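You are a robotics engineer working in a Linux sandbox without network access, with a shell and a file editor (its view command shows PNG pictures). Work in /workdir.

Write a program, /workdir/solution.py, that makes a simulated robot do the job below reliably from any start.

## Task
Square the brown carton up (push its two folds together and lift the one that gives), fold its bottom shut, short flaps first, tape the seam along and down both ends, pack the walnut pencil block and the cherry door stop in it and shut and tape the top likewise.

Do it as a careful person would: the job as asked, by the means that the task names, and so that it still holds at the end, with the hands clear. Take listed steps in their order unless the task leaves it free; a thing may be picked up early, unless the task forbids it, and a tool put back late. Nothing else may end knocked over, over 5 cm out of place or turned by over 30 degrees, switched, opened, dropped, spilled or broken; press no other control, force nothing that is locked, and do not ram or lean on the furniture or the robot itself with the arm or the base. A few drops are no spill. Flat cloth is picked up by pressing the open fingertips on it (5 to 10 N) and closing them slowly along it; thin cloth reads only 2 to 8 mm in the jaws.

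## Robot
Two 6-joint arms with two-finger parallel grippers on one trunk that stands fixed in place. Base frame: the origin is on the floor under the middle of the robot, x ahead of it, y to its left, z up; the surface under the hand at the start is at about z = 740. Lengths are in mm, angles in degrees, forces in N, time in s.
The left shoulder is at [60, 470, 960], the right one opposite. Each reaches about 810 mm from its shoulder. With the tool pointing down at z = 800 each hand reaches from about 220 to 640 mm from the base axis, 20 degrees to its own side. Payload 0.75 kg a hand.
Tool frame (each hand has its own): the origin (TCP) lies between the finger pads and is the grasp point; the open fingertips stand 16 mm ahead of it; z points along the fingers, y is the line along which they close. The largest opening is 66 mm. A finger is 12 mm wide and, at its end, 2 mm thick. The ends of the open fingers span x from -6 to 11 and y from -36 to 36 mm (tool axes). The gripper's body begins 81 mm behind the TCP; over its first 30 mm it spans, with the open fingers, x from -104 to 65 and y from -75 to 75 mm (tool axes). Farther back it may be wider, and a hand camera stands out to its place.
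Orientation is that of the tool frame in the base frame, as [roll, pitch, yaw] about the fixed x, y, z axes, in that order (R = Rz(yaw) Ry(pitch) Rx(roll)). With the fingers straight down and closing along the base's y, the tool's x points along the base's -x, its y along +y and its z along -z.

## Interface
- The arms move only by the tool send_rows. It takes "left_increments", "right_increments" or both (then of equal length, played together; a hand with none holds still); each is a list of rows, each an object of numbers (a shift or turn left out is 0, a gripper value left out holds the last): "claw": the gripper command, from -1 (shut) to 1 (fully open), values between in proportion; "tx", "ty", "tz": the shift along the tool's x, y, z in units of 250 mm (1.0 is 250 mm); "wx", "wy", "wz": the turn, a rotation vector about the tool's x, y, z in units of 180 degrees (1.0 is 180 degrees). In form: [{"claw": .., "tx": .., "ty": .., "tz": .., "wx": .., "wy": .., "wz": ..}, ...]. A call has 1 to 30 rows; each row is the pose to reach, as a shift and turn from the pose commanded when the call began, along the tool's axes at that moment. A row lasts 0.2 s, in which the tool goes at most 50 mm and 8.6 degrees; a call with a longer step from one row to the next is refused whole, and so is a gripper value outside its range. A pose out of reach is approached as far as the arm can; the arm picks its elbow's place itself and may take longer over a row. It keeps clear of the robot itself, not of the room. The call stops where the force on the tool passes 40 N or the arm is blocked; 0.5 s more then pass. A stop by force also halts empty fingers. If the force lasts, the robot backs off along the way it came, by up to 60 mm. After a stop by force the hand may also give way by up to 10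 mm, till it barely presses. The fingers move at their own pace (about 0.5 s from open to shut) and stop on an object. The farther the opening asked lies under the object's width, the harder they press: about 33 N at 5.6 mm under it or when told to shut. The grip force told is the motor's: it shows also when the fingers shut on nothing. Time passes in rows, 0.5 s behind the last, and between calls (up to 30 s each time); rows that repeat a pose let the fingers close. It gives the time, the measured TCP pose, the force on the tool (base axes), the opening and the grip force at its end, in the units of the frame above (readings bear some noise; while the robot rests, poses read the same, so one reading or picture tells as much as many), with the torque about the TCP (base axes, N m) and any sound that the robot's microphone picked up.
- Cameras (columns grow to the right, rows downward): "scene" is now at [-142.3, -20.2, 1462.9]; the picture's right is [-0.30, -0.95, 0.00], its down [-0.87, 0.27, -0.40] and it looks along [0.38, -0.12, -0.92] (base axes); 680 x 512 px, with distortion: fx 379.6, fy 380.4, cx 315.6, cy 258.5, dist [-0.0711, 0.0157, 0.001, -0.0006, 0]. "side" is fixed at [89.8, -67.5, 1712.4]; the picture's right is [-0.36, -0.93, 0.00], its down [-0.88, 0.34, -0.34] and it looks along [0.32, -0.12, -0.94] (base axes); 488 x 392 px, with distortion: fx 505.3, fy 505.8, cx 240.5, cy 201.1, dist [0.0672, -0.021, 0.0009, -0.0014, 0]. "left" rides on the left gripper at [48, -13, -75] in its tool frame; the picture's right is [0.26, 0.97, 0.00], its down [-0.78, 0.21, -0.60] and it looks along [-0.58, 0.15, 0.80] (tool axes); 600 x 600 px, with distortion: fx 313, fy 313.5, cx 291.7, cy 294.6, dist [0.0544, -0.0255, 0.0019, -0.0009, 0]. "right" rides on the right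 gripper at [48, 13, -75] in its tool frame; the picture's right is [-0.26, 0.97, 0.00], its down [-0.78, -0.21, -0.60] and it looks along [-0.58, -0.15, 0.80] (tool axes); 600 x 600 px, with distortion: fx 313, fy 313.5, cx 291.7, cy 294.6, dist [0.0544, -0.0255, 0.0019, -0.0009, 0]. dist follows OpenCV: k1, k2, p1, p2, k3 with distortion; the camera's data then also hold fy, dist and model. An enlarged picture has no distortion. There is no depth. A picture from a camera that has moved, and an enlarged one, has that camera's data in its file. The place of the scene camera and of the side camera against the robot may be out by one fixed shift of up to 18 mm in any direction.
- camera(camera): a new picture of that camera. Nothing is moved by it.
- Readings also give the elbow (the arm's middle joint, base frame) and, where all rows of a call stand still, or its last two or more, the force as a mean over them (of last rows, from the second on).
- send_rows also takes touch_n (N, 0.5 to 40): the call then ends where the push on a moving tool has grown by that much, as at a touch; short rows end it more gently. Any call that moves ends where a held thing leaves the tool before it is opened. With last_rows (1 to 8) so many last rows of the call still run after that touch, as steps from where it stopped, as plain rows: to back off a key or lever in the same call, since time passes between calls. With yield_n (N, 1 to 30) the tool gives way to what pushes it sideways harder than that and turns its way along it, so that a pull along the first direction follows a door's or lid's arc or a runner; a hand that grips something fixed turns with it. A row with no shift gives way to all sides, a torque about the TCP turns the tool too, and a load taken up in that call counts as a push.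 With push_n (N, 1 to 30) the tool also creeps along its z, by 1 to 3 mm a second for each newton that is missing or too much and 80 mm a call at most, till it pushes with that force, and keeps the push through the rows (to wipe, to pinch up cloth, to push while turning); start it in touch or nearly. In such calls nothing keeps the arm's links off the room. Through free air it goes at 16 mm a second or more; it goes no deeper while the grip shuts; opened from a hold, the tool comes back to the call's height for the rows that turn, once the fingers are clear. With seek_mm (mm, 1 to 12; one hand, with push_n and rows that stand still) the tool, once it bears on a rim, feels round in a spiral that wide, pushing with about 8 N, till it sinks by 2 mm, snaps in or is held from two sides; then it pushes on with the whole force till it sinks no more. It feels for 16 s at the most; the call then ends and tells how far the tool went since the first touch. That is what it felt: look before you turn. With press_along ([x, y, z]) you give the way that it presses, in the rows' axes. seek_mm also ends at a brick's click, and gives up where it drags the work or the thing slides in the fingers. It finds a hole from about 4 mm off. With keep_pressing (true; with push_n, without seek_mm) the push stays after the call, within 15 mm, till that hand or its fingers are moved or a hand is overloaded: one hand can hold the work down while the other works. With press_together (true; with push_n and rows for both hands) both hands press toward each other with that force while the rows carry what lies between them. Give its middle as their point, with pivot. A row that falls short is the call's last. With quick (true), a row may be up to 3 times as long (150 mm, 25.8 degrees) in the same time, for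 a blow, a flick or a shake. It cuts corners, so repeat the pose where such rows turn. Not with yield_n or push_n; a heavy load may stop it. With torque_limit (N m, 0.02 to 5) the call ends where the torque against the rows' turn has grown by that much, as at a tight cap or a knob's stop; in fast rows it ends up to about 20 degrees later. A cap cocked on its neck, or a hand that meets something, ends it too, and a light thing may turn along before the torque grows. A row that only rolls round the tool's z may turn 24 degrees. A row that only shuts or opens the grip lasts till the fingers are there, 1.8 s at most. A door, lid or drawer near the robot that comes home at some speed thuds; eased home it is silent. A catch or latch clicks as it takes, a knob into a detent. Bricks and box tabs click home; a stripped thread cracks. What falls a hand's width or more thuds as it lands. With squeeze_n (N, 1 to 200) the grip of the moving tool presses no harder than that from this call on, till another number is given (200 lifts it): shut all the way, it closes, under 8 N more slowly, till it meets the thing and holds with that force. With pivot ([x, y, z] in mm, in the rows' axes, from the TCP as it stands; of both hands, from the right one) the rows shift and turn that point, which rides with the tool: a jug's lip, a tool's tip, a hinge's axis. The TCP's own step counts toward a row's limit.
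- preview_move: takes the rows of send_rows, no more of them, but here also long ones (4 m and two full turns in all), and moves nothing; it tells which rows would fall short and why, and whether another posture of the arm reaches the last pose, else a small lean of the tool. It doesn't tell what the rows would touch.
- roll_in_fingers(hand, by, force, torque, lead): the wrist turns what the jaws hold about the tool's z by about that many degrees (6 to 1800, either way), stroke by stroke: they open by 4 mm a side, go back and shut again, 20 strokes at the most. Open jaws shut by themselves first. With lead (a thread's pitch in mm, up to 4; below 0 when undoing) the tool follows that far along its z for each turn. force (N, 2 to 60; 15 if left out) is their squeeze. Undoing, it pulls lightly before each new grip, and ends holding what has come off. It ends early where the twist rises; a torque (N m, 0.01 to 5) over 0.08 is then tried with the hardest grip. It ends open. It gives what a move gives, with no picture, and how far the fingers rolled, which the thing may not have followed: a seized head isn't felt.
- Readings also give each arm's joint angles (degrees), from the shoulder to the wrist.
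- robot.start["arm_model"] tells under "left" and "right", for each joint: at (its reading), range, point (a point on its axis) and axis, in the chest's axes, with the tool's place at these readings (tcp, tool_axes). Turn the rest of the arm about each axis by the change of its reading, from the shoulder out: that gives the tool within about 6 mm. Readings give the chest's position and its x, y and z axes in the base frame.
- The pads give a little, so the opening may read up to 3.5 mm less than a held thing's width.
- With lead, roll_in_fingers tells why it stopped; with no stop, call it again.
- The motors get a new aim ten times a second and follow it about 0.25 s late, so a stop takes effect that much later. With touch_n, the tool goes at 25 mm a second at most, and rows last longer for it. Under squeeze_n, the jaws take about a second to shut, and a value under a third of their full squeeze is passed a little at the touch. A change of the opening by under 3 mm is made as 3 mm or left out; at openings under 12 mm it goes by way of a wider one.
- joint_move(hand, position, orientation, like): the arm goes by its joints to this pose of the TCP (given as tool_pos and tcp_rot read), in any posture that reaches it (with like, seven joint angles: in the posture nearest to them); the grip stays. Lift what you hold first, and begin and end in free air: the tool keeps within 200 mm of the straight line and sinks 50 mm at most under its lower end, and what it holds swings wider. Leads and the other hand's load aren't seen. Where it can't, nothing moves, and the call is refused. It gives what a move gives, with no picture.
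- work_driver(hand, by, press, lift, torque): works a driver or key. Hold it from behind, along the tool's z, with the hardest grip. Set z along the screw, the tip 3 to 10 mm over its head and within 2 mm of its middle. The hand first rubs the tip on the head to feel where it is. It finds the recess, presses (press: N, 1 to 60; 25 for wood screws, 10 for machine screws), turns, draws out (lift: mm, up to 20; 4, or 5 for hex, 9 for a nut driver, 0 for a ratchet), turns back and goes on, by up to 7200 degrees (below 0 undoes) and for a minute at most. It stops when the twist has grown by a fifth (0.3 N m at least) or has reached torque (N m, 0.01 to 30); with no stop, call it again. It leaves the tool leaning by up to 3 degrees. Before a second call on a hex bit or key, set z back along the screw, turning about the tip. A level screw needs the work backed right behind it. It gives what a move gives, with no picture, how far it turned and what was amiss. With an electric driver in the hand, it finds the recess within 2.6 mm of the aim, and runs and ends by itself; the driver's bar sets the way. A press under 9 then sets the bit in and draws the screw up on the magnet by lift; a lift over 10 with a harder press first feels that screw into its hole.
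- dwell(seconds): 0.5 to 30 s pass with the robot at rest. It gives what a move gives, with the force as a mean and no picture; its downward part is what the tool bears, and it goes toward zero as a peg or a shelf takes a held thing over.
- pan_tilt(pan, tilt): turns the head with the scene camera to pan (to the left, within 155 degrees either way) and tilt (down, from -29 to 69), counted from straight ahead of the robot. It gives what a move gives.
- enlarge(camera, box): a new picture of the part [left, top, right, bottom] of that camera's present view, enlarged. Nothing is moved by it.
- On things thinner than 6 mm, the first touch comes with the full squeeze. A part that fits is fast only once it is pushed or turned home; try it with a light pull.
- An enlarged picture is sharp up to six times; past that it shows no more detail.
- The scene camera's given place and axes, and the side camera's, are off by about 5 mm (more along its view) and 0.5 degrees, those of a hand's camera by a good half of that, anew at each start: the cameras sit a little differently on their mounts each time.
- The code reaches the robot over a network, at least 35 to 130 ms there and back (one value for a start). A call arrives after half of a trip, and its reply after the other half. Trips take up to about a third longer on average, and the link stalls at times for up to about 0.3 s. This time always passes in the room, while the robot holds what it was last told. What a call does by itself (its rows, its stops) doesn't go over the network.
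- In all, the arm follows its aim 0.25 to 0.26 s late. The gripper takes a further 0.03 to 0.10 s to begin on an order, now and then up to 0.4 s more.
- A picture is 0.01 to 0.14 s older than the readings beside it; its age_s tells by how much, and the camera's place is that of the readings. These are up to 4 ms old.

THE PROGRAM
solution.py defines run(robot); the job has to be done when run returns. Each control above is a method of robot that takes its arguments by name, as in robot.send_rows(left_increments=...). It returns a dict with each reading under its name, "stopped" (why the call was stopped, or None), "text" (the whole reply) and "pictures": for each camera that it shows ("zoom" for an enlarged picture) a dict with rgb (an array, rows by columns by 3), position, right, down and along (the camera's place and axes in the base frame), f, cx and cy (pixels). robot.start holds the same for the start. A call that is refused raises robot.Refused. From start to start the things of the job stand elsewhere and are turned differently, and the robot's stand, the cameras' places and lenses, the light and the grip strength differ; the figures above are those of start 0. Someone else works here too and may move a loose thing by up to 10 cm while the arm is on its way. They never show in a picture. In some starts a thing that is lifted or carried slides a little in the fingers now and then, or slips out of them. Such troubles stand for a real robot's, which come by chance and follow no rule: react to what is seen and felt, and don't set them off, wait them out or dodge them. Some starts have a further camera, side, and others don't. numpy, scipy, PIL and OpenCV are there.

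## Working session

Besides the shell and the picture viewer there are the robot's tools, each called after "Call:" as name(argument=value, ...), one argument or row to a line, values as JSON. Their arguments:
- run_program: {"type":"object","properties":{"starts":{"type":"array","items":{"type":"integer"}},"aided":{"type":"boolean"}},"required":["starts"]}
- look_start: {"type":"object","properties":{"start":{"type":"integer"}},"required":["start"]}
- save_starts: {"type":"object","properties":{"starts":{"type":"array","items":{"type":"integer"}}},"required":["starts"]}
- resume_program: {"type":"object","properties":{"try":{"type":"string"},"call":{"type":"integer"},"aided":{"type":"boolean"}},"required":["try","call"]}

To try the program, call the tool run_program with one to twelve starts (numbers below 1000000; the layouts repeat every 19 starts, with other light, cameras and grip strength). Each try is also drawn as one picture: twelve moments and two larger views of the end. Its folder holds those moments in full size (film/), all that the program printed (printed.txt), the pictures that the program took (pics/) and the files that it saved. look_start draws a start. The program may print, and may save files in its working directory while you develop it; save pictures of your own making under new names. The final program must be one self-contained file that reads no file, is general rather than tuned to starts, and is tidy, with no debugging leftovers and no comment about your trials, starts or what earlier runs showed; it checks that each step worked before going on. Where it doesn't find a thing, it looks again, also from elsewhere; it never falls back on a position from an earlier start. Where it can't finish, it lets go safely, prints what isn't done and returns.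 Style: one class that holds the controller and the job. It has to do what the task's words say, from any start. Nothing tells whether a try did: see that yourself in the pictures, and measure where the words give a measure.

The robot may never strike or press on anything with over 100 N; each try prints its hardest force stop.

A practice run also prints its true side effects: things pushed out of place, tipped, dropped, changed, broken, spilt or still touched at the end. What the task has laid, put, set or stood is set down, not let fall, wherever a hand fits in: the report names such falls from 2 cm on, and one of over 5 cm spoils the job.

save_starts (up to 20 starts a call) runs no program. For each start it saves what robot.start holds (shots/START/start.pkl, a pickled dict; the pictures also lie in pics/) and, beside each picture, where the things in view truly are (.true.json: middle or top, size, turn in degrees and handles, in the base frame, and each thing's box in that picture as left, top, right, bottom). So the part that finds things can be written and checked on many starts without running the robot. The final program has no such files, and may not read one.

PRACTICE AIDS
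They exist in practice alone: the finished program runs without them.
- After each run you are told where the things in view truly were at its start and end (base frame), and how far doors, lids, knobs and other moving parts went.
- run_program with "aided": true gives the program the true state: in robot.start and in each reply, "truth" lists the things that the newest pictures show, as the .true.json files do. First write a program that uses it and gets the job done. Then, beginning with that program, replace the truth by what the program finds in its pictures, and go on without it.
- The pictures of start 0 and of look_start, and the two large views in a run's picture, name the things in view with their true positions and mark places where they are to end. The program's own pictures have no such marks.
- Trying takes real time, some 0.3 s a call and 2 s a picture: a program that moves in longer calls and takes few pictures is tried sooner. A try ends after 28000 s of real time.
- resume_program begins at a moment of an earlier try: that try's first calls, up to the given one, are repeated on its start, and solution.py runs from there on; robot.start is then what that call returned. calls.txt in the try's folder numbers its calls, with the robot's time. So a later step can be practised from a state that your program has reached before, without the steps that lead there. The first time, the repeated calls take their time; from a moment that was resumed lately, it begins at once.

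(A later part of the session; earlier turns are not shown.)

```bash
cd /workdir; sed -n 175,400p dev/core.py
```

```text
    return frame([math.cos(e)*math.cos(a),math.cos(e)*math.sin(a),-math.sin(e)],[-math.sin(a),math.cos(a),0])@rot([0,0,1],roll)
def tcp(tip,R,off=(0,0,16)): return (np.array(tip,float)-R@np.array(off,float),R)
def camR(h):
    sg=1 if h=='right' else -1
    Rc=np.column_stack([[-0.26*sg,0.97,0],[-0.78,-0.21*sg,-0.6],[-0.58,-0.15*sg,0.8]]); U,_,V=np.linalg.svd(Rc)
    return U@V,np.array([48,13*sg,-75.])
def peek(d,h,target,R,dist,name,half=60,ray=(0.1,0,1)):
    Rc,pc=camR(h)
    p=np.array(target,float)-R@(pc+unit(ray)*dist)
    d.jm(h,p+[0,0,40],R); d.go(h,p); d.show(name,[h]); return d.zoom(h,target,half,name)
def claw(w): return float(np.clip(w/33-1,-1,1))
def floor(d,h,tip,R,off,z0=752,thr=2.5):
    """lower until the reading stops following; returns the read tip height"""
    for z in np.arange(z0,725,-3.):
        d.go(h,tcp([tip[0],tip[1],z],R,off)); p,Rm=d.pose(h)
        if d.r[h+'_ft_force'][2]>7: break
    return (p+Rm@np.array(off,float))[2]
def Ry(a): c,s=math.cos(a),math.sin(a); return np.array([[c,0,s],[0,1,0],[-s,0,c]])
def Rz(a): c,s=math.cos(a),math.sin(a); return np.array([[c,-s,0],[s,c,0],[0,0,1]])
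def Rx(a): c,s=math.cos(a),math.sin(a); return np.array([[1,0,0],[0,c,-s],[0,s,c]])
SH={'left':np.array([60,470,960.]),'right':np.array([60,-470,960.])}
MIR={'left':np.array([-1,1,1,-1,1,-1.]),'right':np.ones(6)}
TOOL=np.array([[0,0,1],[0,1,0],[-1,0,0.]])
def fk(h,q):
    a=np.radians(np.asarray(q,float)*MIR[h]); S=SH[h]
    R1=Rz(a[0]); R2=R1@Ry(a[1]); E=S+R2@[60,0,300]; R3=R2@Ry(a[2]-math.pi/2); W=E+R3@[300,0,0]
    R4=R3@Rx(a[3]); R5=R4@Ry(a[4]); R6=R5@Rx(a[5]); P=W+R6@[200,0,0]
    ax=np.array([UP,R1[:,1],R1[:,1],R3[:,0],R4[:,1],R5[:,0]])*MIR[h][:,None]; pt=np.array([S,S,E,W,W,W])
    J=np.vstack([np.cross(ax,P-pt).T,ax.T])
    return P,R6@TOOL,J,pt
def ik(h,p,R,near=None,br=1):
    W=np.asarray(p,float)-200*R[:,2]-SH[h]; a0=math.atan2(W[1],W[0]); r=math.hypot(W[0],W[1]); D=math.hypot(r,W[2]); L=math.hypot(60,300)
    if D>L+299.5 or D<60: return None
    up=math.atan2(r,W[2])-math.acos((L*L+D*D-300**2)/(2*L*D)); a1=up-math.atan2(60,300)
    a2=(math.atan2(r-L*math.sin(up),W[2]-L*math.cos(up))-a1+1)%(2*math.pi)-1
    M=(Rz(a0)@Ry(a1+a2-math.pi/2)).T@R@TOOL.T
    b=math.acos(np.clip(M[0,0],-1,1)); out=[]
    for sg in(1,-1):
        out.append(np.degrees([a0,a1,a2,math.atan2(sg*M[1,0],-sg*M[2,0]),sg*b,math.atan2(sg*M[0,1],sg*M[0,2])])*MIR[h])
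    return out[br<0] if near is None else min(out,key=lambda q:np.abs(q-near)[3:].sum())
def joints(r,h): return np.array(r[h+'_joint angles'])[[0,1,3,4,5,6]]
KQ=np.array([95,400,200,40,90,25.])
def give(h,p,R,F,near):
    """pose to command so that the tool at (p,R) pushes with F"""
    q=ik(h,p,R,near); J=fk(h,q)[2]
    P,Rn,_,_=fk(h,q+np.degrees(J[:3].T@np.asarray(F,float)/1000/KQ))
    return P,Rn
LO=np.array([-175,-104,2,-175,-105,-175.]);HI=np.array([175,70,178,175,126,175.])
def margin(h,q): return min((q-LO).min(),(HI-q).min(),abs(q[4])-5)
def gunpose(d,prior):
    from scipy.optimize import least_squares
    g=d.truth['red tape gun']; c=np.array(g['centre']); v=c-np.array(g['handles'][0])
    def f(w):
        G=Rot.from_rotvec(w).as_matrix()@prior
        yw=(math.degrees(math.atan2(G[1,0],G[0,0]))-g['yaw']+180)%360-180
        return np.r_[G@[94,17,0]-v,2*(math.degrees(math.acos(np.clip(G[2,2],-1,1)))-g['tilt']),2*yw*math.hypot(G[0,0],G[1,0]),3*w]
    G=Rot.from_rotvec(least_squares(f,np.zeros(3)).x).as_matrix()@prior
    return c,G
class Gun:
    def __init__(s,d): s.d=d; s.S=d.v
    def fit(s):
        d,S=s.d,s.S
        p,R=d.pose('right'); gc,G=gunpose(d,R@S['Rt']); p,R=d.cmd['right']
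        S['Rt']=R.T@G; S['nose']=R.T@(gc+G@[142,-51,0]-p)
    def show(s,tag):
        d,S=s.d,s.S
        p,R=d.pose('right'); gc,G=gunpose(d,R@S['Rt'])
        print(tag,'roller',gc+G@[142,-51,0],'axis',np.degrees(G[1:,2]),'al',round(math.degrees(math.asin(-G[1,0]))),'F',d.r['right_ft_force'],d.r['right_moment'],[k for k in d.r if 'sound' in k or 'hear' in k] or '')
    def at(s,X,al):
        Gw=rot(UP,s.S.get('yaw',0))@rot([1,0,0],-al)@np.column_stack([[0,0,-1],[0,-1,0],[-1,0,0]]); R=Gw@s.S['Rt'].T
        return (np.array(X,float)-R@s.S['nose'],R)
def cframe(d):
    c=np.array(d.truth['brown carton']['centre']); a=math.radians(d.truth['brown carton']['yaw']); u=np.array([math.cos(a),math.sin(a),0]); c[2]=0
    w=np.array([-u[1],u[0],0]); return (lambda s,t,z:c+(s-105)*u+t*w+z*UP),u,math.degrees(a)
def ang(d,n): return d.truth['brown carton '+n]['now']
def boxpts(x,y,z,n=(2,2,2)):
    return np.array([[a,b,c] for a in np.linspace(*x,n[0]) for b in np.linspace(*y,n[1]) for c in np.linspace(*z,n[2])])
def hand_local(h,w):
    sg=1 if h=='right' else -1; P=[]
    for f in np.linspace(0,1,5):
        for s_ in(1,-1):
            P+=[[x,s_*(w/2+y),16-65*f] for x in(-6-24*f,11+19*f*f) for y in(6*f,2+25*f)]
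    P=[np.array(P),boxpts((-20,20),(-77,77),(-100,-76),(2,7,2)),boxpts((-120,-65),(-25,25),(-137,-93),(3,3,2)),boxpts((40,65),(13*sg-12,13*sg+12),(-98,-75)),boxpts((-60,30),(-25,25),(-200,-110),(3,2,4))]
    return np.vstack(P)
def hand_pts(h,p,R,w): return hand_local(h,w)@R.T+p
def plate(P): return np.hypot(np.maximum(P[:,0]-185,0),np.maximum(P[:,2]-833,0)).min()
def box(d):
    """true frame of the tube: middle of the walls, columns = along (left->right), axis (bottom->top), front->back"""
    T=d.truth; l,r,b=[T['brown carton %s wall'%k] for k in('left','right','back')]
    u=unit(np.array(r['centre'])-l['centre']); w=-unit(l['axis']); w=unit(w-u*(w@u))
    return (np.array(l['centre'])+r['centre'])/2,np.column_stack([u,w,np.cross(u,w)])
def look(d,X=None):
    old=dict(d.truth)
    for c in('scene','side'): d.pic(c)
    T=d.truth; new=lambda k:k in T and T[k] is not old.get(k); L,Rw='brown carton left wall','brown carton right wall'
    for a,b,sg in((L,Rw,1),(Rw,L,-1)):
        if new(a) and not new(b) and abs(T[a]['now']-90)<8:
            c=np.array(T[a]['centre']); t=unit(np.array(T[a]['pivot'])-c); u=np.cross(t,T[a]['axis'])
            T[b]=dict(T[a],centre=list(c+u*213.5),pivot=list(c+u*213.5-75*t))
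    if not(new(L) or new(Rw)): print('STALE')
def turn(d,O,u,F,zend,xend,t0=0,gam=34,W=66,sgn=1):
    u=unit([u[0],u[1],0]); w=np.cross(UP,u); g=math.radians(gam); m=(sgn*w-UP)/math.sqrt(2)
    def hand(h,O,phi,gap,F=0):
        s=1 if h=='left' else -1; z=s*u*math.cos(g)+m*math.sin(g); R=frame(z,x=m); Q=rot(u,-sgn*phi)
        p,R=tcp(O-s*u*(108.5+gap),Q@R,(11,0,16) if False else (-6,0,16))
        return give(h,p,R,s*u*F,ik(h,p,R,br=-1)) if F else (p,R)
    O=np.array(O,float); E=np.array([xend,O[1],zend])
    d.mv2(hand('left',O+[0,0,90],0,45),hand('right',O+[0,0,90],0,45),claw=claw(W),br=-1)
    d.go2(hand('left',O,0,22),hand('right',O,0,22),v=20)
    e={h:d.pose(h)[0]-d.cmd[h][0] for h in SH}; print('err',e)
    def both(O,phi,gap,F=0): return [(p-e[h]*[1,0,1],R) for h in SH for p,R in [hand(h,O,phi,gap,F)]]
    d.go2(*both(O,0,0),v=5); d.go2(*both(O,0,0,F),v=5); d.show('clamp')
    top=np.array([(O[0]+xend)/2,O[1],905.])
    way=[(O+(top-O)*f,phi) for f,phi in((.25,0),(.5,6),(.75,18),(1,35),(1,55))]+[(top+(E-top)*f,phi) for f,phi in((.2,70),(.45,82),(.6,90))]
    for i,(X,phi) in enumerate(way):
        d.go2(*both(X,phi,0,F),v=12,w=4)
        if i in(0,4,7): look(d); print(phi,*box(d)[0:1],box(d)[1][:,1]*100,ang(d,'left wall'),d.r['left_ft_force'],d.r['right_ft_force'])
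    d.go2(*both(E,90,0,F),v=5); look(d); print('down',box(d)[0],box(d)[1][:,1]*100); d.show()
    d.go2(*both(E,90,0,2),v=3); d.go2(*both(E,90,25),v=5); d.go2(*both(E+[0,0,60],90,70),v=20)
    look(d); print('free',box(d)[0],box(d)[1][:,1]*100); d.walls()

def rate(h,poses,br):
    Q=[ik(h,p,R,br=br) for p,R in poses]
    if any(q is None for q in Q): return -99
    Q=np.array(Q); U=np.degrees(np.unwrap(np.radians(Q),axis=0))
    return min(margin(h,q) for q in U)
def standup(d,end,goal,zfin):
    """pinch the upper flap at the near mouth, hang the tube, stand it at goal"""
    look(d); O,B=box(d); u=unit([B[0,0],B[1,0],0]); w=np.cross(UP,u)
    zt=740+155; edge=O-w*(126 if end=='bottom' else 126); edge[2]=zt
    def R(b,u=u,g=22):
        w=np.cross(UP,u); b,g=math.radians(b),math.radians(g)
        return frame((w*math.cos(b)-UP*math.sin(b))*math.cos(g)-u*math.sin(g),-(w*math.sin(b)+UP*math.cos(b)))
    d.mv('right',tcp(edge-w*30+UP*50,R(22)),claw=1,br=1)
    d.go('right',tcp(edge-w*22+UP*6,R(22)),v=15); e=d.pose('right')[0]-d.cmd['right'][0]
    d.go('right',tcp(edge+w*34-UP*4-e,R(22)),v=10); d.show('in',['right'])
    p0=d.cmd['right'][0]
    d.play(right=[(p0+UP*10*f,R(22),1-2*f) for f in np.linspace(0.15,1,7)]+[(p0+UP*10,R(22),-1)]*2); d.show('shut',['right']); look(d); d.walls()
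    if d.r['right_gripper_width']<1: raise RuntimeError('miss')
    g=np.array([goal[0],goal[1],0.]); U=np.array([0,-1.,0]); tip=d.cmd['right'][0]+16*R(22)[:,2]
    d.go('right',tcp([g[0]-60,(tip[1]+g[1])/2,985],R(50,unit(u+U))),tcp(g+[40,0,1005],R(75,U)),tcp(g+[77,0,995],R(90,U)),v=15,w=4); look(d); print('hang',box(d)[0],box(d)[1][:,1]*100); d.walls()
    dz=np.clip(box(d)[0][2]-zfin,0,40)
    d.go('right',d.cmd['right'][0]-UP*(dz+10),v=6); look(d); print('down',box(d)[0],box(d)[1][:,1]*100); d.show('',['right']); d.walls()
    if end=='bottom':
        b=np.array(d.truth['brown carton back wall']['centre']); L=ori(-80,35)
        at=lambda y,z=885:tcp([b[0]-108,b[1]+108+y,z],L,(-6,0,16))
        d.mv('left',at(120,950),claw=-1); d.go('left',at(95),v=20); d.go('left',at(-45),v=8); look(d); d.walls('pushed')
        d.go('left',at(40),v=8); d.go('left',at(100,970)); look(d); d.walls('left off')
    d.grip('right',0.3); d.go('right',d.cmd['right'][0]+[0,-45,55],v=15); look(d); print('free',box(d)[0],box(d)[1]*100); d.walls()
def shortflaps(d,end,zh,tops):
    look(d); O,B=box(d); u=unit([B[0,0],B[1,0],0]); u=u if u[1]<0 else -u; hd=math.degrees(math.atan2(u[1],u[0]))
    def at(h,phi,r=50,gap=0):
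        n=-u if h=='left' else u; a=math.radians(phi); D=-math.sin(a)*n+math.cos(a)*UP; N=math.cos(a)*n+math.sin(a)*UP
        R=ori(hd+(0 if h=='left' else 180),float(np.interp(phi,[90,140],[45,62])))
        off=min([(-6,0,16),(11,0,16)],key=lambda o:(R@o)@N)
        return tcp(np.array([O[0],O[1],zh])+105*n+r*D+(3.4+gap)*N,R,off)
    d.mv2(at('left',0,90,70),at('right',0,90,70),claw=claw(54),br=[(at('left',f),at('right',f)) for f in(0,45,90,120,150)]); d.go2(at('left',0,50,20),at('right',0,50,20),v=15)
    e={h:d.pose(h)[0]-d.cmd[h][0] for h in SH}; print(e)
    def sweep(ph,gap=0):
        d.play(**{h:[(p-e[h],R) for f in ph for p,R in[at(h,f,np.interp(f,[90,140],[50,42]),gap)]] for h in SH})
    d.go2(*[(p-e[h],R) for h in SH for p,R in[at(h,0)]],v=6); last=0
    for top in tops:
        sweep(np.arange(last,top+1,5)); look(d); d.walls('bent %d'%top); print(d.r['left_ft_force'],d.r['right_ft_force'],d.pose('left')[0]-d.cmd['left'][0]-e['left'],d.pose('right')[0]-d.cmd['right'][0]-e['right']); d.zoom('scene',[O[0],O[1],920],90,'s%d'%top)
        if abs(ang(d,'left wall')-90)>30: raise RuntimeError('collapsed')
        last=max(0,top-70); sweep(np.arange(top,last-1,-5)); look(d); d.walls('rest')
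    d.go2(d.cmd['left'][0]-u*50+UP*70,d.cmd['right'][0]+u*50+UP*70)

def corners(d,rhos,z=885):
    look(d); O,B=box(d); T=d.truth; a=unit(np.array(T['brown carton back wall']['centre'])-O)
    D=105*B[:,0]+75*a; D=unit([D[0],D[1],0]); D=D if D[1]<0 else -D; hd=math.degrees(math.atan2(D[1],D[0])); O[2]=z
    def at(r,dz=0): return tcp(O-r*D+dz*UP,ori(hd,32),(-6,0,16)),tcp(O+r*D+dz*UP,ori(hd+180,32),(-6,0,16))
    d.mv2(*at(215,90),claw=claw(42),br=[at(175),at(130),at(85)]); d.go2(*at(175),v=20); d.show()
    for r in rhos: d.go2(*at(r),v=6); look(d); d.walls(r)
    d.go2(*at(170),v=6); d.go2(*at(215,90)); look(d); d.walls('rest')
def boxes(h,w):
    sg=1 if h=='right' else -1; B=[('rail',(-20,20),(-77,77),(-100,-76)),('d405',(-120,-65),(-25,25),(-137,-93)),('cube',(40,65),(13*sg-12,13*sg+12),(-98,-75)),('body',(-60,30),(-25,25),(-230,-100))]
    for f in(1/3,2/3,1):
        for s_ in(1,-1): B.append(('fing',(-6-20*f,11+14*f*f),tuple(sorted((s_*w/2,s_*(w/2+2+20*f)))),(16-65*f,16-65*(f-1/3))))
    return B
def cloud(B,step=12):
    return [(b[0],boxpts(*b[1:],[int((v[1]-v[0])/step)+2 for v in b[1:]])) for b in B]
def gap(A,pa,Ra,B,pb,Rb):
    best=(999,'')
    for na,P in cloud(A):
        Q=(P@Ra.T+pa-pb)@Rb
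        for b in B:
            lo,hi=np.array(b[1:]).T; D=np.linalg.norm(np.maximum(np.maximum(lo-Q,Q-hi),0),axis=1).min()
            if D<best[0]: best=(round(D),na+'-'+b[0])
    return best
def hands_gap(L,Rr,wl=0,wr=0): return gap(boxes('left',wl),*L,boxes('right',wr),*Rr)
def upright(d):
    look(d); O,B=box(d); u=unit([B[0,0],B[1,0],0]); u=u if u[1]<0 else -u
    return np.array([O[0],O[1],0]),u,np.cross(UP,u),math.degrees(math.atan2(u[1],u[0]))
def longwall(d,O,w,side):
    b=np.array(d.truth['brown carton back wall']['centre']); b[2]=0
    return b if (b-O)@w*side>0 else 2*O-b
def pinch(d,h,X,u,g=25):
    s=1 if h=='left' else -1; g=math.radians(g); z=-UP*math.cos(g)+s*u*math.sin(g)
    R=frame(z,x=s*u); a=tcp(X-z*75,R); b=tcp(X,R)
    br=max((1,-1),key=lambda v:rate(h,[a,b],v)); print('pinch',h,br,rate(h,[a,b],br))
    d.mv(h,a,claw=1,br=br); d.go(h,tcp(X-z*45,R),v=15); e=d.pose(h)[0]-d.cmd[h][0]; d.go(h,(b[0]-e,R),v=12); d.grip(h,-1,n=4); d.show('pinched',[h])
def shortpose(h,H,n,phi,r,gap=0,skew=0,elev=None):
    a=math.radians(phi); D=-math.sin(a)*n+math.cos(a)*UP; N=math.cos(a)*n+math.sin(a)*UP
    R=ori(math.degrees(math.atan2(-n[1],-n[0]))+skew,elev or float(np.interp(phi,[90,140],[45,62])))
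    return tcp(H+r*D+(3.4+gap)*N,R,min([(-6,0,16),(11,0,16)],key=lambda o:(R@o)@N))
def pinchfold(d,tops,zh=912.5):
    O,u,w,hd=upright(d); T=d.truth; l=np.array(T['brown carton left wall']['centre']); l[2]=zh
    if (l-O)@u>0: l[:2]=2*O[:2]-l[:2]
    b=longwall(d,O,w,1); a=unit(b-O); n=np.cross(UP,a); H=l-n*1.7+a*18; g=math.radians(8)
    def at(phi,r=42):
        f=math.radians(phi); D=-math.sin(f)*n+math.cos(f)*UP; N=math.cos(f)*n+math.sin(f)*UP
        return tcp(H+r*D+1.7*N,frame(-D*math.cos(g)+a*math.sin(g),x=-a))
    P=[at(0,100),at(0),at(25),at(50)]; br=max((1,-1),key=lambda v:rate('right',P,v)); print('pinchfold',br,rate('right',P,br))
    d.mv('right',P[0],claw=1,br=br); d.go('right',at(0,85)); e=d.pose('right')[0]-d.cmd['right'][0]
    f=lambda *x:(at(*x)[0]-e,at(*x)[1])
    d.go('right',f(0),v=12); d.grip('right',-1,n=4); d.show('pinched',['right']); last=0
    for top in tops:
        d.play(right=[(f(x)[0]-UP*3,f(x)[1]) for x in np.arange(last,top+1,3)]); last=top; look(d); d.walls(top); d.show('',['right']); print(d.r['right_moment'])
    d.zoom('scene',O+UP*920,100,'pf')
    d.grip('right',0.6); d.go('right',f(last-12,60),f(last-12,115),v=10); look(d); d.walls('rest')
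def sides(d,zs=912.5):
    """hinge middles and outward normals: S1,S2 short (S1 toward +y/+x), L1,L2 long"""
    look(d); O,B=box(d); O=O*[1,1,0]; u=unit(B[:,0]*[1,1,0]); a=unit((np.array(d.truth['brown carton back wall']['centre'])-O)*[1,1,0])
    if u@[.5,1,0]<0: u=-u
    w=np.cross(UP,u); a=a if a@w>0 else -a; n=np.cross(a,UP)
    return dict(O=O,u=u,w=w,S1=(O+105*u+zs*UP,n),S2=(O-105*u+zs*UP,-n),L1=(O+75*a+(zs+3.5)*UP,w),L2=(O-75*a+(zs+3.5)*UP,-w))
```

```bash
cd /workdir; sed -n 400,519p dev/core.py; for f in e20 e22 e24 e40 e42 e43; do echo "#### $f"; cat dev/$f.py; done
```

```text
    return dict(O=O,u=u,w=w,S1=(O+105*u+zs*UP,n),S2=(O-105*u+zs*UP,-n),L1=(O+75*a+(zs+3.5)*UP,w),L2=(O-75*a+(zs+3.5)*UP,-w))
def flapdirs(n,phi):
    f=math.radians(phi); return -math.sin(f)*n+math.cos(f)*UP,math.cos(f)*n+math.sin(f)*UP
def pinchfold(d,h,H,n,top,gs=(0,10,-10,20,-20),off=0):
    def at(phi,r,g,s):
        a=s*np.cross(n,UP); D,N=flapdirs(n,phi); g=math.radians(g)
        return tcp(H+r*D+1.7*N+a*(18+off),frame(-D*math.cos(g)+a*math.sin(g),x=-a))
    sc=lambda g,s,br:min(20,rate(h,[at(0,100,g,s),at(0,42,g,s),at(top/2,42,g,s),at(top,42,g,s),at(top-15,115,g,s)],br))-abs(g-8)*.2+3*(br==d.br(h))
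    g,s,br=max(((g,s,br) for g in(0,8,16,24) for s in(1,-1) for br in(1,-1)),key=lambda c:sc(*c)); print('pinchfold',g,s,br,sc(g,s,br))
    d.mv(h,at(0,100,g,s),claw=1,br=br); d.go(h,at(0,85,g,s)); e=d.pose(h)[0]-d.cmd[h][0]
    f=lambda *x:(at(*x,g,s)[0]-e,at(*x,g,s)[1])
    d.go(h,f(0,42),v=12); d.grip(h,-1,n=4); d.show('pinched',[h])
    d.play(**{h:[(f(x,42)[0]-UP*3,f(x,42)[1]) for x in np.arange(0,top+1,3)]+[(f(x,42)[0]-UP*3,f(x,42)[1]) for x in np.arange(top,top-28,-4)]}); look(d); d.walls(top)
    d.grip(h,0.3); d.go(h,f(top-30,115),v=15); look(d); d.walls('rest')
def pushpose(H,n,phi,r,gap,R,W=0):
    D,N=flapdirs(n,phi); off=min([(x,y,16) for x in(-6,11) for y in(-W/2-2,W/2+2)],key=lambda o:(R@o)@N)
    return tcp(H+r*D+(3.4+gap)*N,R,(off[0],0,16))
def hd(v): return math.degrees(math.atan2(v[1],v[0]))
def carry(d,h,S,key,goal,dyaw):
    H,n=S[key]; O=S['O']; goal=np.array([goal[0],goal[1],0.])
    def at(t,r,g,s):
        a=s*np.cross(n,UP); g=math.radians(g); p,R=tcp(H+r*UP+1.7*n,frame(-UP*math.cos(g)+a*math.sin(g),x=-a)); Q=rot(UP,dyaw*t)
        return (O+(goal-O)*t+Q@(p-O),Q@R)
    sc=lambda g,s,br:min(20,rate(h,[at(0,100,g,s),at(0,42,g,s),at(.5,42,g,s),at(1,42,g,s),at(1,105,g,s)],br))-abs(g)*.1+3*(br==d.br(h))
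    g,s,br=max(((g,s,br) for g in(-16,-8,0,8,16,24) for s in(1,-1) for br in(1,-1)),key=lambda c:sc(*c)); print('carry',g,s,br,sc(g,s,br))
    d.mv(h,at(0,105,g,s),claw=claw(45),br=br); d.go(h,at(0,88,g,s)); e=d.pose(h)[0]-d.cmd[h][0]
    f=lambda *x:(at(*x,g,s)[0]-e,at(*x,g,s)[1])
    d.go(h,f(0,42),v=12); d.grip(h,-1,n=4); d.show('pinched',[h])
    d.go(h,*[f(t,47) for t in np.linspace(0,1,7)],f(1,43),v=12,w=4); d.grip(h,claw(40)); d.go(h,f(1,110),v=20)
def pushpair(d,K,steps,r=((45,90),(58,48)),W=30,el=((45,100),(40,58)),start=0,skew=(0,0)):
    def at(h,phi,gap=0):
        H,n=K[h]; return pushpose(H,n,phi,np.interp(phi,*r),gap,ori(hd(-n)+skew[h=='right'],np.interp(phi,*el)))
    d.mv2(at('left',start,90),at('right',start,90),claw=claw(W),br=[(at('left',f),at('right',f)) for f in(start,60,90,max(steps))]); d.go2(at('left',start,20),at('right',start,20),v=15)
    e={h:d.pose(h)[0]-d.cmd[h][0] for h in SH}; print(e); d.v['e']=e
    def sweep(ph): d.play(**{h:[(p-e[h],R) for f in ph for p,R in[at(h,f)]] for h in SH})
    last=start-10
    for top in steps:
        sweep(np.linspace(last,top,int(abs(top-last)/5)+1)); rep(d,'bent %d'%top); last=top
        if d.r['stopped'] or abs(ang(d,'left wall')-90)>25: raise RuntimeError('collapsed')
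    return at
def seam(d,z=916):
    """P(s,t,z): s toward the near end, t toward the left side (flap A)"""
    look(d); O,B=box(d); O=O*[1,1,0]; u=unit(B[:,0]*[1,1,0]); u=u if u[0]<0 else -u; w=np.cross(u,UP)
    return (lambda s,t,h:O+s*u+t*w+(z+h)*UP),u,w
def arc(r,phi,half,th=3.4,z0=0):
    f=math.radians(phi); return half-r*math.sin(f)+th*math.cos(f),z0+r*math.cos(f)+th*math.sin(f)
def settle(d,h,goal,n=2,mask=(1,1,1),v=10):
    for i in range(n):
        e=(goal[0]-d.pose(h)[0])*mask
        if np.abs(e).max()<1.2: break
        d.go(h,(d.cmd[h][0]+np.clip(e,-15,15),goal[1]),v=v)
    return d.cmd[h][0]-goal[0]
def rep(d,tag):
    look(d); T=d.truth; O,B=box(d)
    print(tag,'t',d.r['clock'],O,round(hd(B[:,0])),'W',round(ang(d,'left wall')),*[[round(ang(d,'%s %s flap'%(w,e))) for w in('left','right','front','back')] for e in('bottom','top')],*[np.array(d.r[h+'_ft_force']).round() for h in SH],*[(d.pose(h)[0]-d.cmd[h][0]).round() for h in SH],d.r['right_gripper_width'])
def jgo(d,h,qb,n):
    qa=ik(h,*d.cmd[h],br=d.br(h))
    for t in np.arange(1,n+1)/n:
        q=qa+(qb-qa)*t; p,R=fk(h,q)[:2]; d.jm(h,p,R,like=[float(v) for v in np.insert(q,2,0)])
def takegun(d):
    d.pic('scene'); g=d.truth['red tape gun']; gc=np.array(g['centre']); P=gc+rot(UP,g['yaw'])@[-56,-17,0]; P[2]=740+16+7
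    def Rof(sk): return rot(UP,g['yaw']+sk+180)@DOWN
    sk=max((0,-6,6,-12,12),key=lambda k:min(10,175-abs(ik('right',P,Rof(k))[5]))-abs(k)*.1); Rg=Rof(sk); G=rot(UP,g['yaw']+sk); turn=np.sign(ik('right',P,Rg)[5]); print('skew',sk,ik('right',P,Rg))
    d.mv('right',(P+[0,0,130],Rg),claw=claw(56),br=1); d.go('right',P+[0,0,45],v=20); e=settle(d,'right',(P+[0,0,45],Rg))
    d.go('right',P+e,v=10); d.grip('right',-1,n=5); d.show('gun',['right'])
    N=G@[209,-34,-23]; y=G[:,1]
    def up(a): Q=rot(y,a); return (np.r_[P[:2],740-(Q@N)[2]]+e+UP*3+[.4*a,.4*a,0],rot(UP,turn*1.1*a)@Q@Rg)
    d.v['Rt']=Rg.T@G; d.v['nose']=Rg.T@G@[198,-34,6]
    d.go('right',*[up(a) for a in range(5,56,5)],v=12,w=4); p,R=d.cmd['right']; d.go('right',p+UP*60,v=12); d.pic('scene'); d.pic('right'); Gun(d).show('raised')
def gunat(d,X,al,trav):
    Gw=rot(np.cross(UP,trav),al)@np.column_stack([-UP,-trav,np.cross(UP,trav)]); R=Gw@d.v['Rt'].T
    return (np.array(X,float)-R@d.v['nose'],R)
def gunrep(d,tag,P,u,w):
    look(d); d.pic('right'); p,R=d.pose('right'); gc,G=gunpose(d,R@d.v['Rt']); X=gc+G@[142,-51,0]-P(0,0,0); O,B=box(d); O=O-P(0,0,-50)
    print(tag,'t',d.r['clock'],'roller',np.array([X@u,X@w,X[2]]),'axis',np.degrees([G[:,2]@u,G[2,2]]),'al',round(math.degrees(math.asin(-G[:,0]@u))),'box',np.array([O@u,O@w,O[2]]),[round(ang(d,k+' bottom flap')) for k in('front','back')],'F',np.array([u,w,UP])@d.r['right_ft_force'],np.array([u,w,UP])@d.r['left_ft_force'],[k for k in d.truth if 'tape' in k and 'gun' not in k],d.v.pop('heard',''))
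def roller(d,P,u,w,tag=None):
    d.pic('scene'); d.pic('right'); p,R=d.pose('right'); gc,G=gunpose(d,R@d.v['Rt']); X=gc+G@[142,-51,0]; M=np.array([u,w,UP]); Y=M@(X-P(0,0,0))
    L=M@(X-p); m=M@d.r['right_moment']
    if tag is not None: print(tag,'roller',Y,'axis',np.degrees([G[:,2]@u,G[2,2]]),'al',round(math.degrees(math.asin(-G[:,0]@u))),'lever',L.round(),'F',M@d.r['right_ft_force'],'M',m*10,d.r['right_gripper_width'],d.v.pop('heard',''))
    return Y
def press(d,F,hands,n=4):
    for i in range(n):
        e={h:np.clip((F-d.r[h+'_ft_force'][2])/1.1,-6,12) for h in hands}
        if max(abs(v) for v in e.values())<2.5: break
        d.play(**{h:d.path(h,[d.cmd[h][0]-UP*e[h]],v=5) for h in hands})
def turn2(d,goal,dpsi,z):
    look(d); O,B=box(d); O=O*[1,1,0]; u=unit(B[:,0]*[1,1,0]); w=np.cross(UP,u); goal=np.array([*goal,0.])
    C=[a*u+b*w for a in(-85,0,85) for b in(-52,0,52) if a or b]; want=rot(UP,103-dpsi/2)[:,0]
    r=max(C,key=lambda v:unit(v)@want+np.linalg.norm(v)/1500); Rs={'left':ori(-68,42),'right':ori(50,55)}
    def at(t,h): return [tcp(O+(goal-O)*t+sg*rot(UP,dpsi*t)@r+UP*(z+h),Rs[k],(11,0,16)) for k,sg in(('left',1),('right',-1))]
    d.mv2(*at(0,60),claw=-1,br=1); d.go2(*at(0,22),v=15); e=[d.pose(h)[0]-d.cmd[h][0] for h in SH]
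    d.go2(*[(p-x,R) for (p,R),x in zip(at(0,-6),e)],v=7); press(d,9,SH); e=[d.cmd[h][0]-q[0] for h,q in zip(SH,at(0,0))]
    T=np.linspace(0,1,25)[1:]; d.play(**{h:[(at(t,0)[i][0]+e[i],Rs[h]) for t in T] for i,h in enumerate(SH)}); rep(d,'turned')
    d.go2(*[d.cmd[h][0]+UP*90 for h in SH],v=15); rep(d,'free')
def inline(d):
    d.pic('scene'); g=d.truth['red tape gun']; gc=np.array(g['centre']); G=rot(UP,g['yaw']); R=ori(g['yaw'],90,0)
    tip=gc+G@[-87,-17,0]; tip[2]=748; P,R=tcp(tip,R,(2.5,0,16)); d.v['Rt']=R.T@G
    d.mv('right',(P+UP*130,R),claw=claw(56),br=1); d.go('right',P+UP*50,v=20); e=settle(d,'right',(P+UP*50,R))
    d.go('right',P+e,v=10); d.grip('right',-1,n=5); X=P+UP*300+G@[20,0,0]; d.go('right',X,v=15); E=90
    for i in range(4):
        d.pic('scene'); d.pic('right'); Gun(d).fit(); T=d.v['Rt']; rel=math.degrees(math.atan2(T[0,0],T[2,0])); print('rel',E,rel)
        if abs(rel)<3: break
        E+=rel; d.go('right',(X,ori(g['yaw'],E)),w=4)
def swivel(d,goal,dpsi,z,sq=8):
    """one stroke; returns the angle it tried"""
    look(d); O,B=box(d); O=O*[1,1,0]; a=hd(B[:,0]); goal=np.array([*goal,0.]); C=[]
    for k in range(4):
        f=(a+90*k)%360
        if 52<=f<=152: C.append((abs(np.clip(f+dpsi,55,150)-f)-.01*abs(f-100),f,np.clip(f+dpsi,55,150),108.5 if k%2==0 else 78.5))
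    _,f0,f1,half=max(C)
    def at(t,gap,h=0):
        f=f0+(f1-f0)*t; n=rot(UP,f)[:,0]; X=O+(goal-O)*t+UP*(z+h)
        return [tcp(X+n*(half+gap),ori(-72+.45*(f-108),49),(-6,0,16)),tcp(X-n*(half+gap),ori(50+.55*(f-50),42),(-6,0,16))]
    d.mv2(*at(0,30,95),claw=-1,br=1); d.go2(*at(0,22),v=20); e=[d.pose(h)[0]-d.cmd[h][0] for h in SH]
    f=lambda *a:[(p-x,R) for (p,R),x in zip(at(*a),e)]
    d.go2(*f(0,-sq),v=6)
    if d.r['stopped']: raise RuntimeError('stop')
    rep(d,'clamp'); T=np.linspace(0,1,25)[1:]; d.play(**{h:[f(t,-sq)[i] for t in T] for i,h in enumerate(SH)}); rep(d,'turned %d'%(f1-f0))
    d.go2(*f(1,22),v=6); d.go2(*f(1,35,120),v=25); rep(d,'free'); O,B=box(d)
    return (hd(B[:,0])-a+180)%360-180
#### e20
def run(robot):
    d=Dev(robot); d.go('right',d.cmd['right'][0]+UP*30); S=sides(d); pinchfold(d,'right',*S['S2'],54); d.save('pre2')
    d.go('right',d.cmd['right'][0]+[0,-90,30]); S=sides(d); K={'left':S['S1'],'right':S['S2']}
    def at(h,phi,gap=0):
        H,n=K[h]; return pushpose(H,n,phi,np.interp(phi,[80,130],[58,48]),gap,ori(hd(-n),np.interp(phi,[70,125],[40,58])))
    d.mv2(at('left',20,80),at('right',20,80),claw=claw(30),br=[(at('left',f),at('right',f)) for f in(20,60,90,125)]); d.go2(at('left',20,20),at('right',20,20),v=15)
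    e={h:d.pose(h)[0]-d.cmd[h][0] for h in SH}; print(e)
    def sweep(ph): d.play(**{h:[(p-e[h],R) for f in ph for p,R in[at(h,f)]] for h in SH})
    last=10
    for top,back in((50,50),(75,75),(100,55),(115,65),(130,75)):
        sweep(np.arange(last,top+1,5)); look(d); d.walls('bent %d'%top); print(d.r['left_ft_force'],d.r['right_ft_force'],*[d.pose(h)[0]-d.cmd[h][0]-e[h] for h in SH])
        if abs(ang(d,'left wall')-90)>25: raise RuntimeError('collapsed')
        last=back
        if back<top: sweep(np.arange(top,last-1,-5)); look(d); d.walls('rest')
    d.go2(d.cmd['left'][0]+[0,90,70],d.cmd['right'][0]+[0,-90,70]); d.zoom('scene',S['O']+UP*900,90,'sh'); d.walls(); d.save('shorts')
#### e22
def run(robot):
    d=Dev(robot); P,u,w=seam(d); RL=ori(hd(-u)-8,45); oL=(-6,0,16); RV=frame(-UP,x=w); oV=(2.5,0,16)
    def S1(phi,gap=0):
        s,z=arc(38,phi,105,3.4+gap,-3.5); return tcp(P(s,0,z),RL,oL)
    V=lambda s,z:tcp(P(s,-25,z),RV,oV)
    d.mv('right',V(-14,110),claw=1); d.mv('left',S1(60,90),claw=-1,br=max((1,-1),key=lambda b:rate('left',[S1(60,90),S1(100)],b)))
    d.go2(S1(60,20),V(-14,65),v=15); eL=settle(d,'left',S1(60,20)); eR=settle(d,'right',V(-14,65))
    L=lambda q:(q[0]+eL,q[1]); Q=lambda q:(q[0]+eR,q[1])
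    d.go2(L(S1(85)),Q(V(-14,35)),v=6); d.go2(L(S1(110)),Q(V(-8,12)),v=6); rep(d,'S1')
    d.go('right',Q(V(-2,-8)),Q(V(0,-18)),v=6); rep(d,'hold'); d.zoom('scene',P(0,0,0),90,'a')
    d.go('left',L(S1(60,30)),v=15); rep(d,'left off'); d.save('hold')
    def A(phi,gap=0,r=62):
        t,z=arc(r,phi,75,3.4+gap); return tcp(P(62,t+2,z),RL,oL)
    d.go('left',tcp(P(135,40,70),RL,oL),tcp(P(135,105,62),RL,oL),A(0,30),v=20); eL=settle(d,'left',A(0,30)); d.go('left',L(A(0)),v=8); last=0
    for top in(20,45,70,90,100):
        d.go('left',*[L(A(f,0,np.interp(f,[45,90],[62,52]))) for f in np.linspace(last,top,6)],v=8); last=top; rep(d,'A%d'%top)
        if top==45: d.zoom('scene',P(0,0,0),90,'b')
        if top>40 and max(ang(d,'back bottom flap'),ang(d,'front bottom flap'))<12: return
    d.go('left',d.cmd['left'][0]-UP*4); d.go('right',Q(V(0,100)),v=15); rep(d,'out'); d.zoom('scene',P(0,0,0),90,'c'); d.save('A')
    RB=ori(hd(w),48)
    def B(phi,gap=0,r=62):
        t,z=arc(r,phi,75,3.4+gap); return tcp(P(0,-t,z),RB,oL)
    d.go('right',d.cmd['right'][0]-w*80+UP*10); d.mv('right',B(20,70),claw=-1); d.go('right',B(0,25),v=15); eR=settle(d,'right',B(0,25)); d.go('right',Q(B(0)),v=8); last=0
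    for top in(20,45,70,90,100):
        d.go('right',*[Q(B(f,0,np.interp(f,[45,90],[62,45]))) for f in np.linspace(last,top,6)],v=8); last=top; rep(d,'B%d'%top)
    d.zoom('scene',P(0,0,0),90,'d'); d.save('B')
#### e24
def run(robot):
    d=Dev(robot); P,u,w=seam(d); RL=ori(hd(-u)-8,45); oL=(-6,0,16); g=math.radians(30)
    def A(phi,back=0):
        D,N=flapdirs(w,phi); z=-u*math.cos(g)-D*math.sin(g)
        return tcp(P(72,75,0)+38*D+1.7*N-z*back,frame(z,x=-D),(2.5,0,16))
    print('rate',[rate('left',[A(0,70),A(0),A(35),A(70),A(35,70)],b) for b in(1,-1)],d.br('left'))
    br=max((1,-1),key=lambda b:rate('left',[A(0,70),A(0),A(35),A(70),A(35,70)],b))
    d.go('left',tcp(P(150,10,80),RL,oL)); d.mv('left',A(0,75),claw=claw(50),br=br); e=settle(d,'left',A(0,75)); L=lambda q:(q[0]+e,q[1])
    d.go('left',L(A(0)),v=12); d.zoom('scene',P(0,0,0),90,'a'); d.grip('left',-1,n=4); d.show('pinch',['left']); last=0
    for top in(25,50,72):
        d.play(left=[L(A(f)) for f in np.linspace(last,top,8)]); last=top; rep(d,'A%d'%top)
    d.zoom('scene',P(0,0,0),90,'b')
    d.go('right',d.cmd['right'][0]+UP*120-w*10,v=20); rep(d,'out')
    d.play(left=[L(A(f)) for f in np.linspace(72,40,8)]); d.grip('left',claw(24)); d.go('left',L(A(40,75)),v=15); rep(d,'free'); d.save('A')
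    P,u,w=seam(d); RB=ori(hd(w),48); RL=ori(hd(-u)-25,45)
    def F(sg,phi,gap=0):
        t,z=arc(np.interp(phi,[45,90],[62,48]),phi,75,3.4+gap); return tcp(P(45 if sg>0 else 25,sg*t,z),RL if sg>0 else RB,(11,0,16))
    d.go('left',tcp(P(120,90,95),RL,oL),claw=-1); d.go('right',d.cmd['right'][0]-w*90)
    d.mv2(F(1,35,40),F(-1,20,70),claw=-1); d.go2(F(1,35,20),F(-1,0,20),v=15); e={'left':settle(d,'left',F(1,35,20)),'right':settle(d,'right',F(-1,0,20))}
    L=lambda q:(q[0]+e['left'],q[1]); Q=lambda q:(q[0]+e['right'],q[1]); d.go2(L(F(1,35)),Q(F(-1,0)),v=8); la,lb=35,0
    for a,b in((60,25),(85,50),(100,75),(105,95),(105,105)):
        d.play(left=[L(F(1,f)) for f in np.linspace(la,a,6)],right=[Q(F(-1,f)) for f in np.linspace(lb,b,6)]); la,lb=a,b; rep(d,'AB%d'%b)
        if d.r['stopped']: return
    d.zoom('scene',P(0,0,0),90,'c'); d.save('AB')
#### e40
def run(robot):
    d=Dev(robot); todo=268-191
    d.go2(d.cmd['left'][0]+UP*30,d.cmd['right'][0]+UP*30)
    for i in range(3):
        todo-=swivel(d,(380,-140),todo,872)
        if abs(todo)<8: break
    d.go('right',d.cmd['right'][0]+[0,-100,30]); d.save('turned')
    look(d); O,B=box(d); O=O*[1,1,0]; u=unit(B[:,0]*[1,1,0]); u=u if u[1]<0 else -u; w=np.cross(UP,u); P=lambda s,t,h:O+s*u+t*w+(916+h)*UP
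    RL=ori(hd(u)+12,45); d.mv('left',tcp(P(-75,0,70),RL,(11,0,16)),claw=1); d.go('left',tcp(P(-75,0,25),RL,(11,0,16)),v=15); e=settle(d,'left',d.cmd['left']); d.go('left',tcp(P(-75,0,-10)+e,RL,(11,0,16)),v=8); press(d,20,['left']); rep(d,'held')
    inline(d); q=gunat(d,P(-20,0,75),25,u); print(ik('right',*q)); d.mv('right',gunat(d,P(130,0,80),25,u)); d.go('right',q); d.pic('right','a'); d.pic('left','b'); d.pic('scene','c'); roller(d,P,u,w,'at'); d.save('inline')
#### e42
def run(robot):
    d=Dev(robot); look(d); O,B=box(d); O=O*[1,1,0]; u=unit(B[:,0]*[1,1,0]); u=u if u[1]<0 else -u; w=np.cross(UP,u); P=lambda s,t,h:O+s*u+t*w+(916+h)*UP
    d.v.update(O=O,u=u); d.v.pop('heard','')
    o=np.zeros(3); G=lambda s,z,al:gunat(d,P(s+o[0],o[1],z+o[2]),al,u); R=lambda t=None:roller(d,P,u,w,t)
    F=lambda:np.array([u,w,UP])@d.r['right_ft_force']
    def tilt():
        p,Rm=d.pose('right'); g=gunpose(d,Rm@d.v['Rt'])[1]; return np.degrees([g[:,2]@u,g[2,2]])
    for z in(58,46,36):
        d.go('right',G(-30,z,20),v=6); Y=R('air'); Gun(d).fit()
    for z in(24,14,6,-2,-10):
        d.go('right',G(-30,z,20),v=4); Y=R(z)
        if Y[2]<16: o[1]+=np.clip(tilt()[1]*3,-6,6)
        if abs(tilt()[1])>12: raise RuntimeError('tipped')
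        if F()[2]>4 and Y[2]<16: break
    for s in(-5,25,60,90,104):
        d.go('right',G(s,z,20),v=6); Y=R(s); o[1]+=np.clip(tilt()[1]*3,-6,6); z-=np.clip(4-F()[2],-3,3)
        if abs(tilt()[1])>12: raise RuntimeError('tipped')
    d.zoom('side',P(20,0,0),70,'a'); d.pic('left','b'); d.v['o']=o.copy(); d.v['z']=z; d.save('end')
    d.go('right',G(120,z+6,20),G(134,4,20),v=4); Y=R('off')
    d.go('right',G(136,4,40),G(138,4,60),G(140,4,88),v=10,w=3); Y=R('tilted')
    for s in(138,134): Gun(d).fit(); o[:]=0; d.go('right',G(s,-6,88),v=5); R('set')
    d.zoom('side',P(80,0,0),50,'c'); d.v['o']=o.copy(); d.save('set')
    for s in(120,110,100,90):
        d.go('right',G(s,-6,88),v=5); Y=R(s)
        if abs(tilt()[0])>12: raise RuntimeError('tipped')
        if F()[0]>7: break
    for z in(-25,-42,-60): d.go('right',G(s,z,88),v=5); Y=R(z)
    d.zoom('side',P(80,0,0),50,'d'); d.v['o']=o.copy(); d.save('down')
    for s in(125,160,200,240):
        d.go('right',G(s,-60,88),v=8,w=2.5); got='snap' in d.v.get('heard',''); R(s)
        if got: break
    d.pic('right','e'); d.zoom('scene',P(80,0,0),70,'f'); rep(d,'end'); d.save('away')
#### e43
def run(robot):
    d=Dev(robot); rng=np.random.default_rng(int(abs(robot.start['left_tool_pos'][0])*10)); LOG=[]
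    d.note(d.robot.pan_tilt(pan=-12,tilt=52))
    def ok(h,rows):
        for p,R in rows:
            q=ik(h,p,R,br=d.br(h))
            if q is None or margin(h,q)<5: return False
            Q=hand_pts(h,p,R,66)
            if Q[:,2].min()<835 or plate(Q)<25 or Q[:,0].max()>560 or Q[:,0].min()<120: return False
        return True
    def log(h,tag,rows):
        LOG.append(dict(h=h,tag=tag,path=[ik(h,p,R,br=d.br(h)) for p,R in rows],q=joints(d.r,h),F=d.r[h+'_ft_force'],M=d.r[h+'_moment'],pose=d.pose(h),stop=d.r['stopped']))
    park={'left':tcp([330,330,1000],ori(-40,70)),'right':tcp([330,-600,1000],ori(0,85))}
    d.mv('left',park['left']); d.mv('right',park['right']); d.pic('scene','scene0')
    C=np.array(d.truth['brown carton']['centre'])+rot(UP,d.truth['brown carton']['yaw'])@[75,0,5]; d.zoom('scene',C,130,'scene1')
    for h in SH:
        n=0
        for i in range(4000):
            T=C+[rng.uniform(-50,40),rng.uniform(-90,150 if h=='right' else 220),0]
            R=ori(rng.uniform(-120,-40) if h=='left' else rng.uniform(-30,150),rng.uniform(28,90),rng.choice([0,0,0,90,-90,180])+rng.normal()*12)
            b=(T-R[:,2]*rng.uniform(130,260),R)
            if not ok(h,[b]): continue
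            rows=d.jrows(h,b)
            if not ok(h,rows): continue
            a=d.cmd[h]; d.mv(h,b,claw=1); log(h,'big',[a]+rows); d.pic(h,'%s%02d'%(h,n)); LOG[-1]['pic']='%s%02d'%(h,n)
            for k in range(3):
                a=d.cmd[h]; b=(a[0]+rng.normal(size=3)*rng.choice([4,10,25]),Rot.from_rotvec(rng.normal(size=3)*rng.choice([0,.03,.1])).as_matrix()@a[1]); rows=d.line(a,b,v=rng.choice([6,15,30]))
                if not ok(h,rows): continue
                d.play(**{h:rows}); log(h,'small',[a]+rows)
            if n%2==0: d.pic(h,'%s%02db'%(h,n)); LOG[-1]['pic']='%s%02db'%(h,n)
            n+=1
            if n==22: break
        d.go(h,d.cmd[h][0]+UP*30) if ok(h,[(d.cmd[h][0]+UP*30,d.cmd[h][1])]) else None
        d.jm(h,*park[h])
    d.grip('left',-1); d.pic('left','lshut'); d.grip('right',-1); d.pic('right','rshut')
    pickle.dump(LOG,open('cal.pkl','wb')); print(len(LOG))
```

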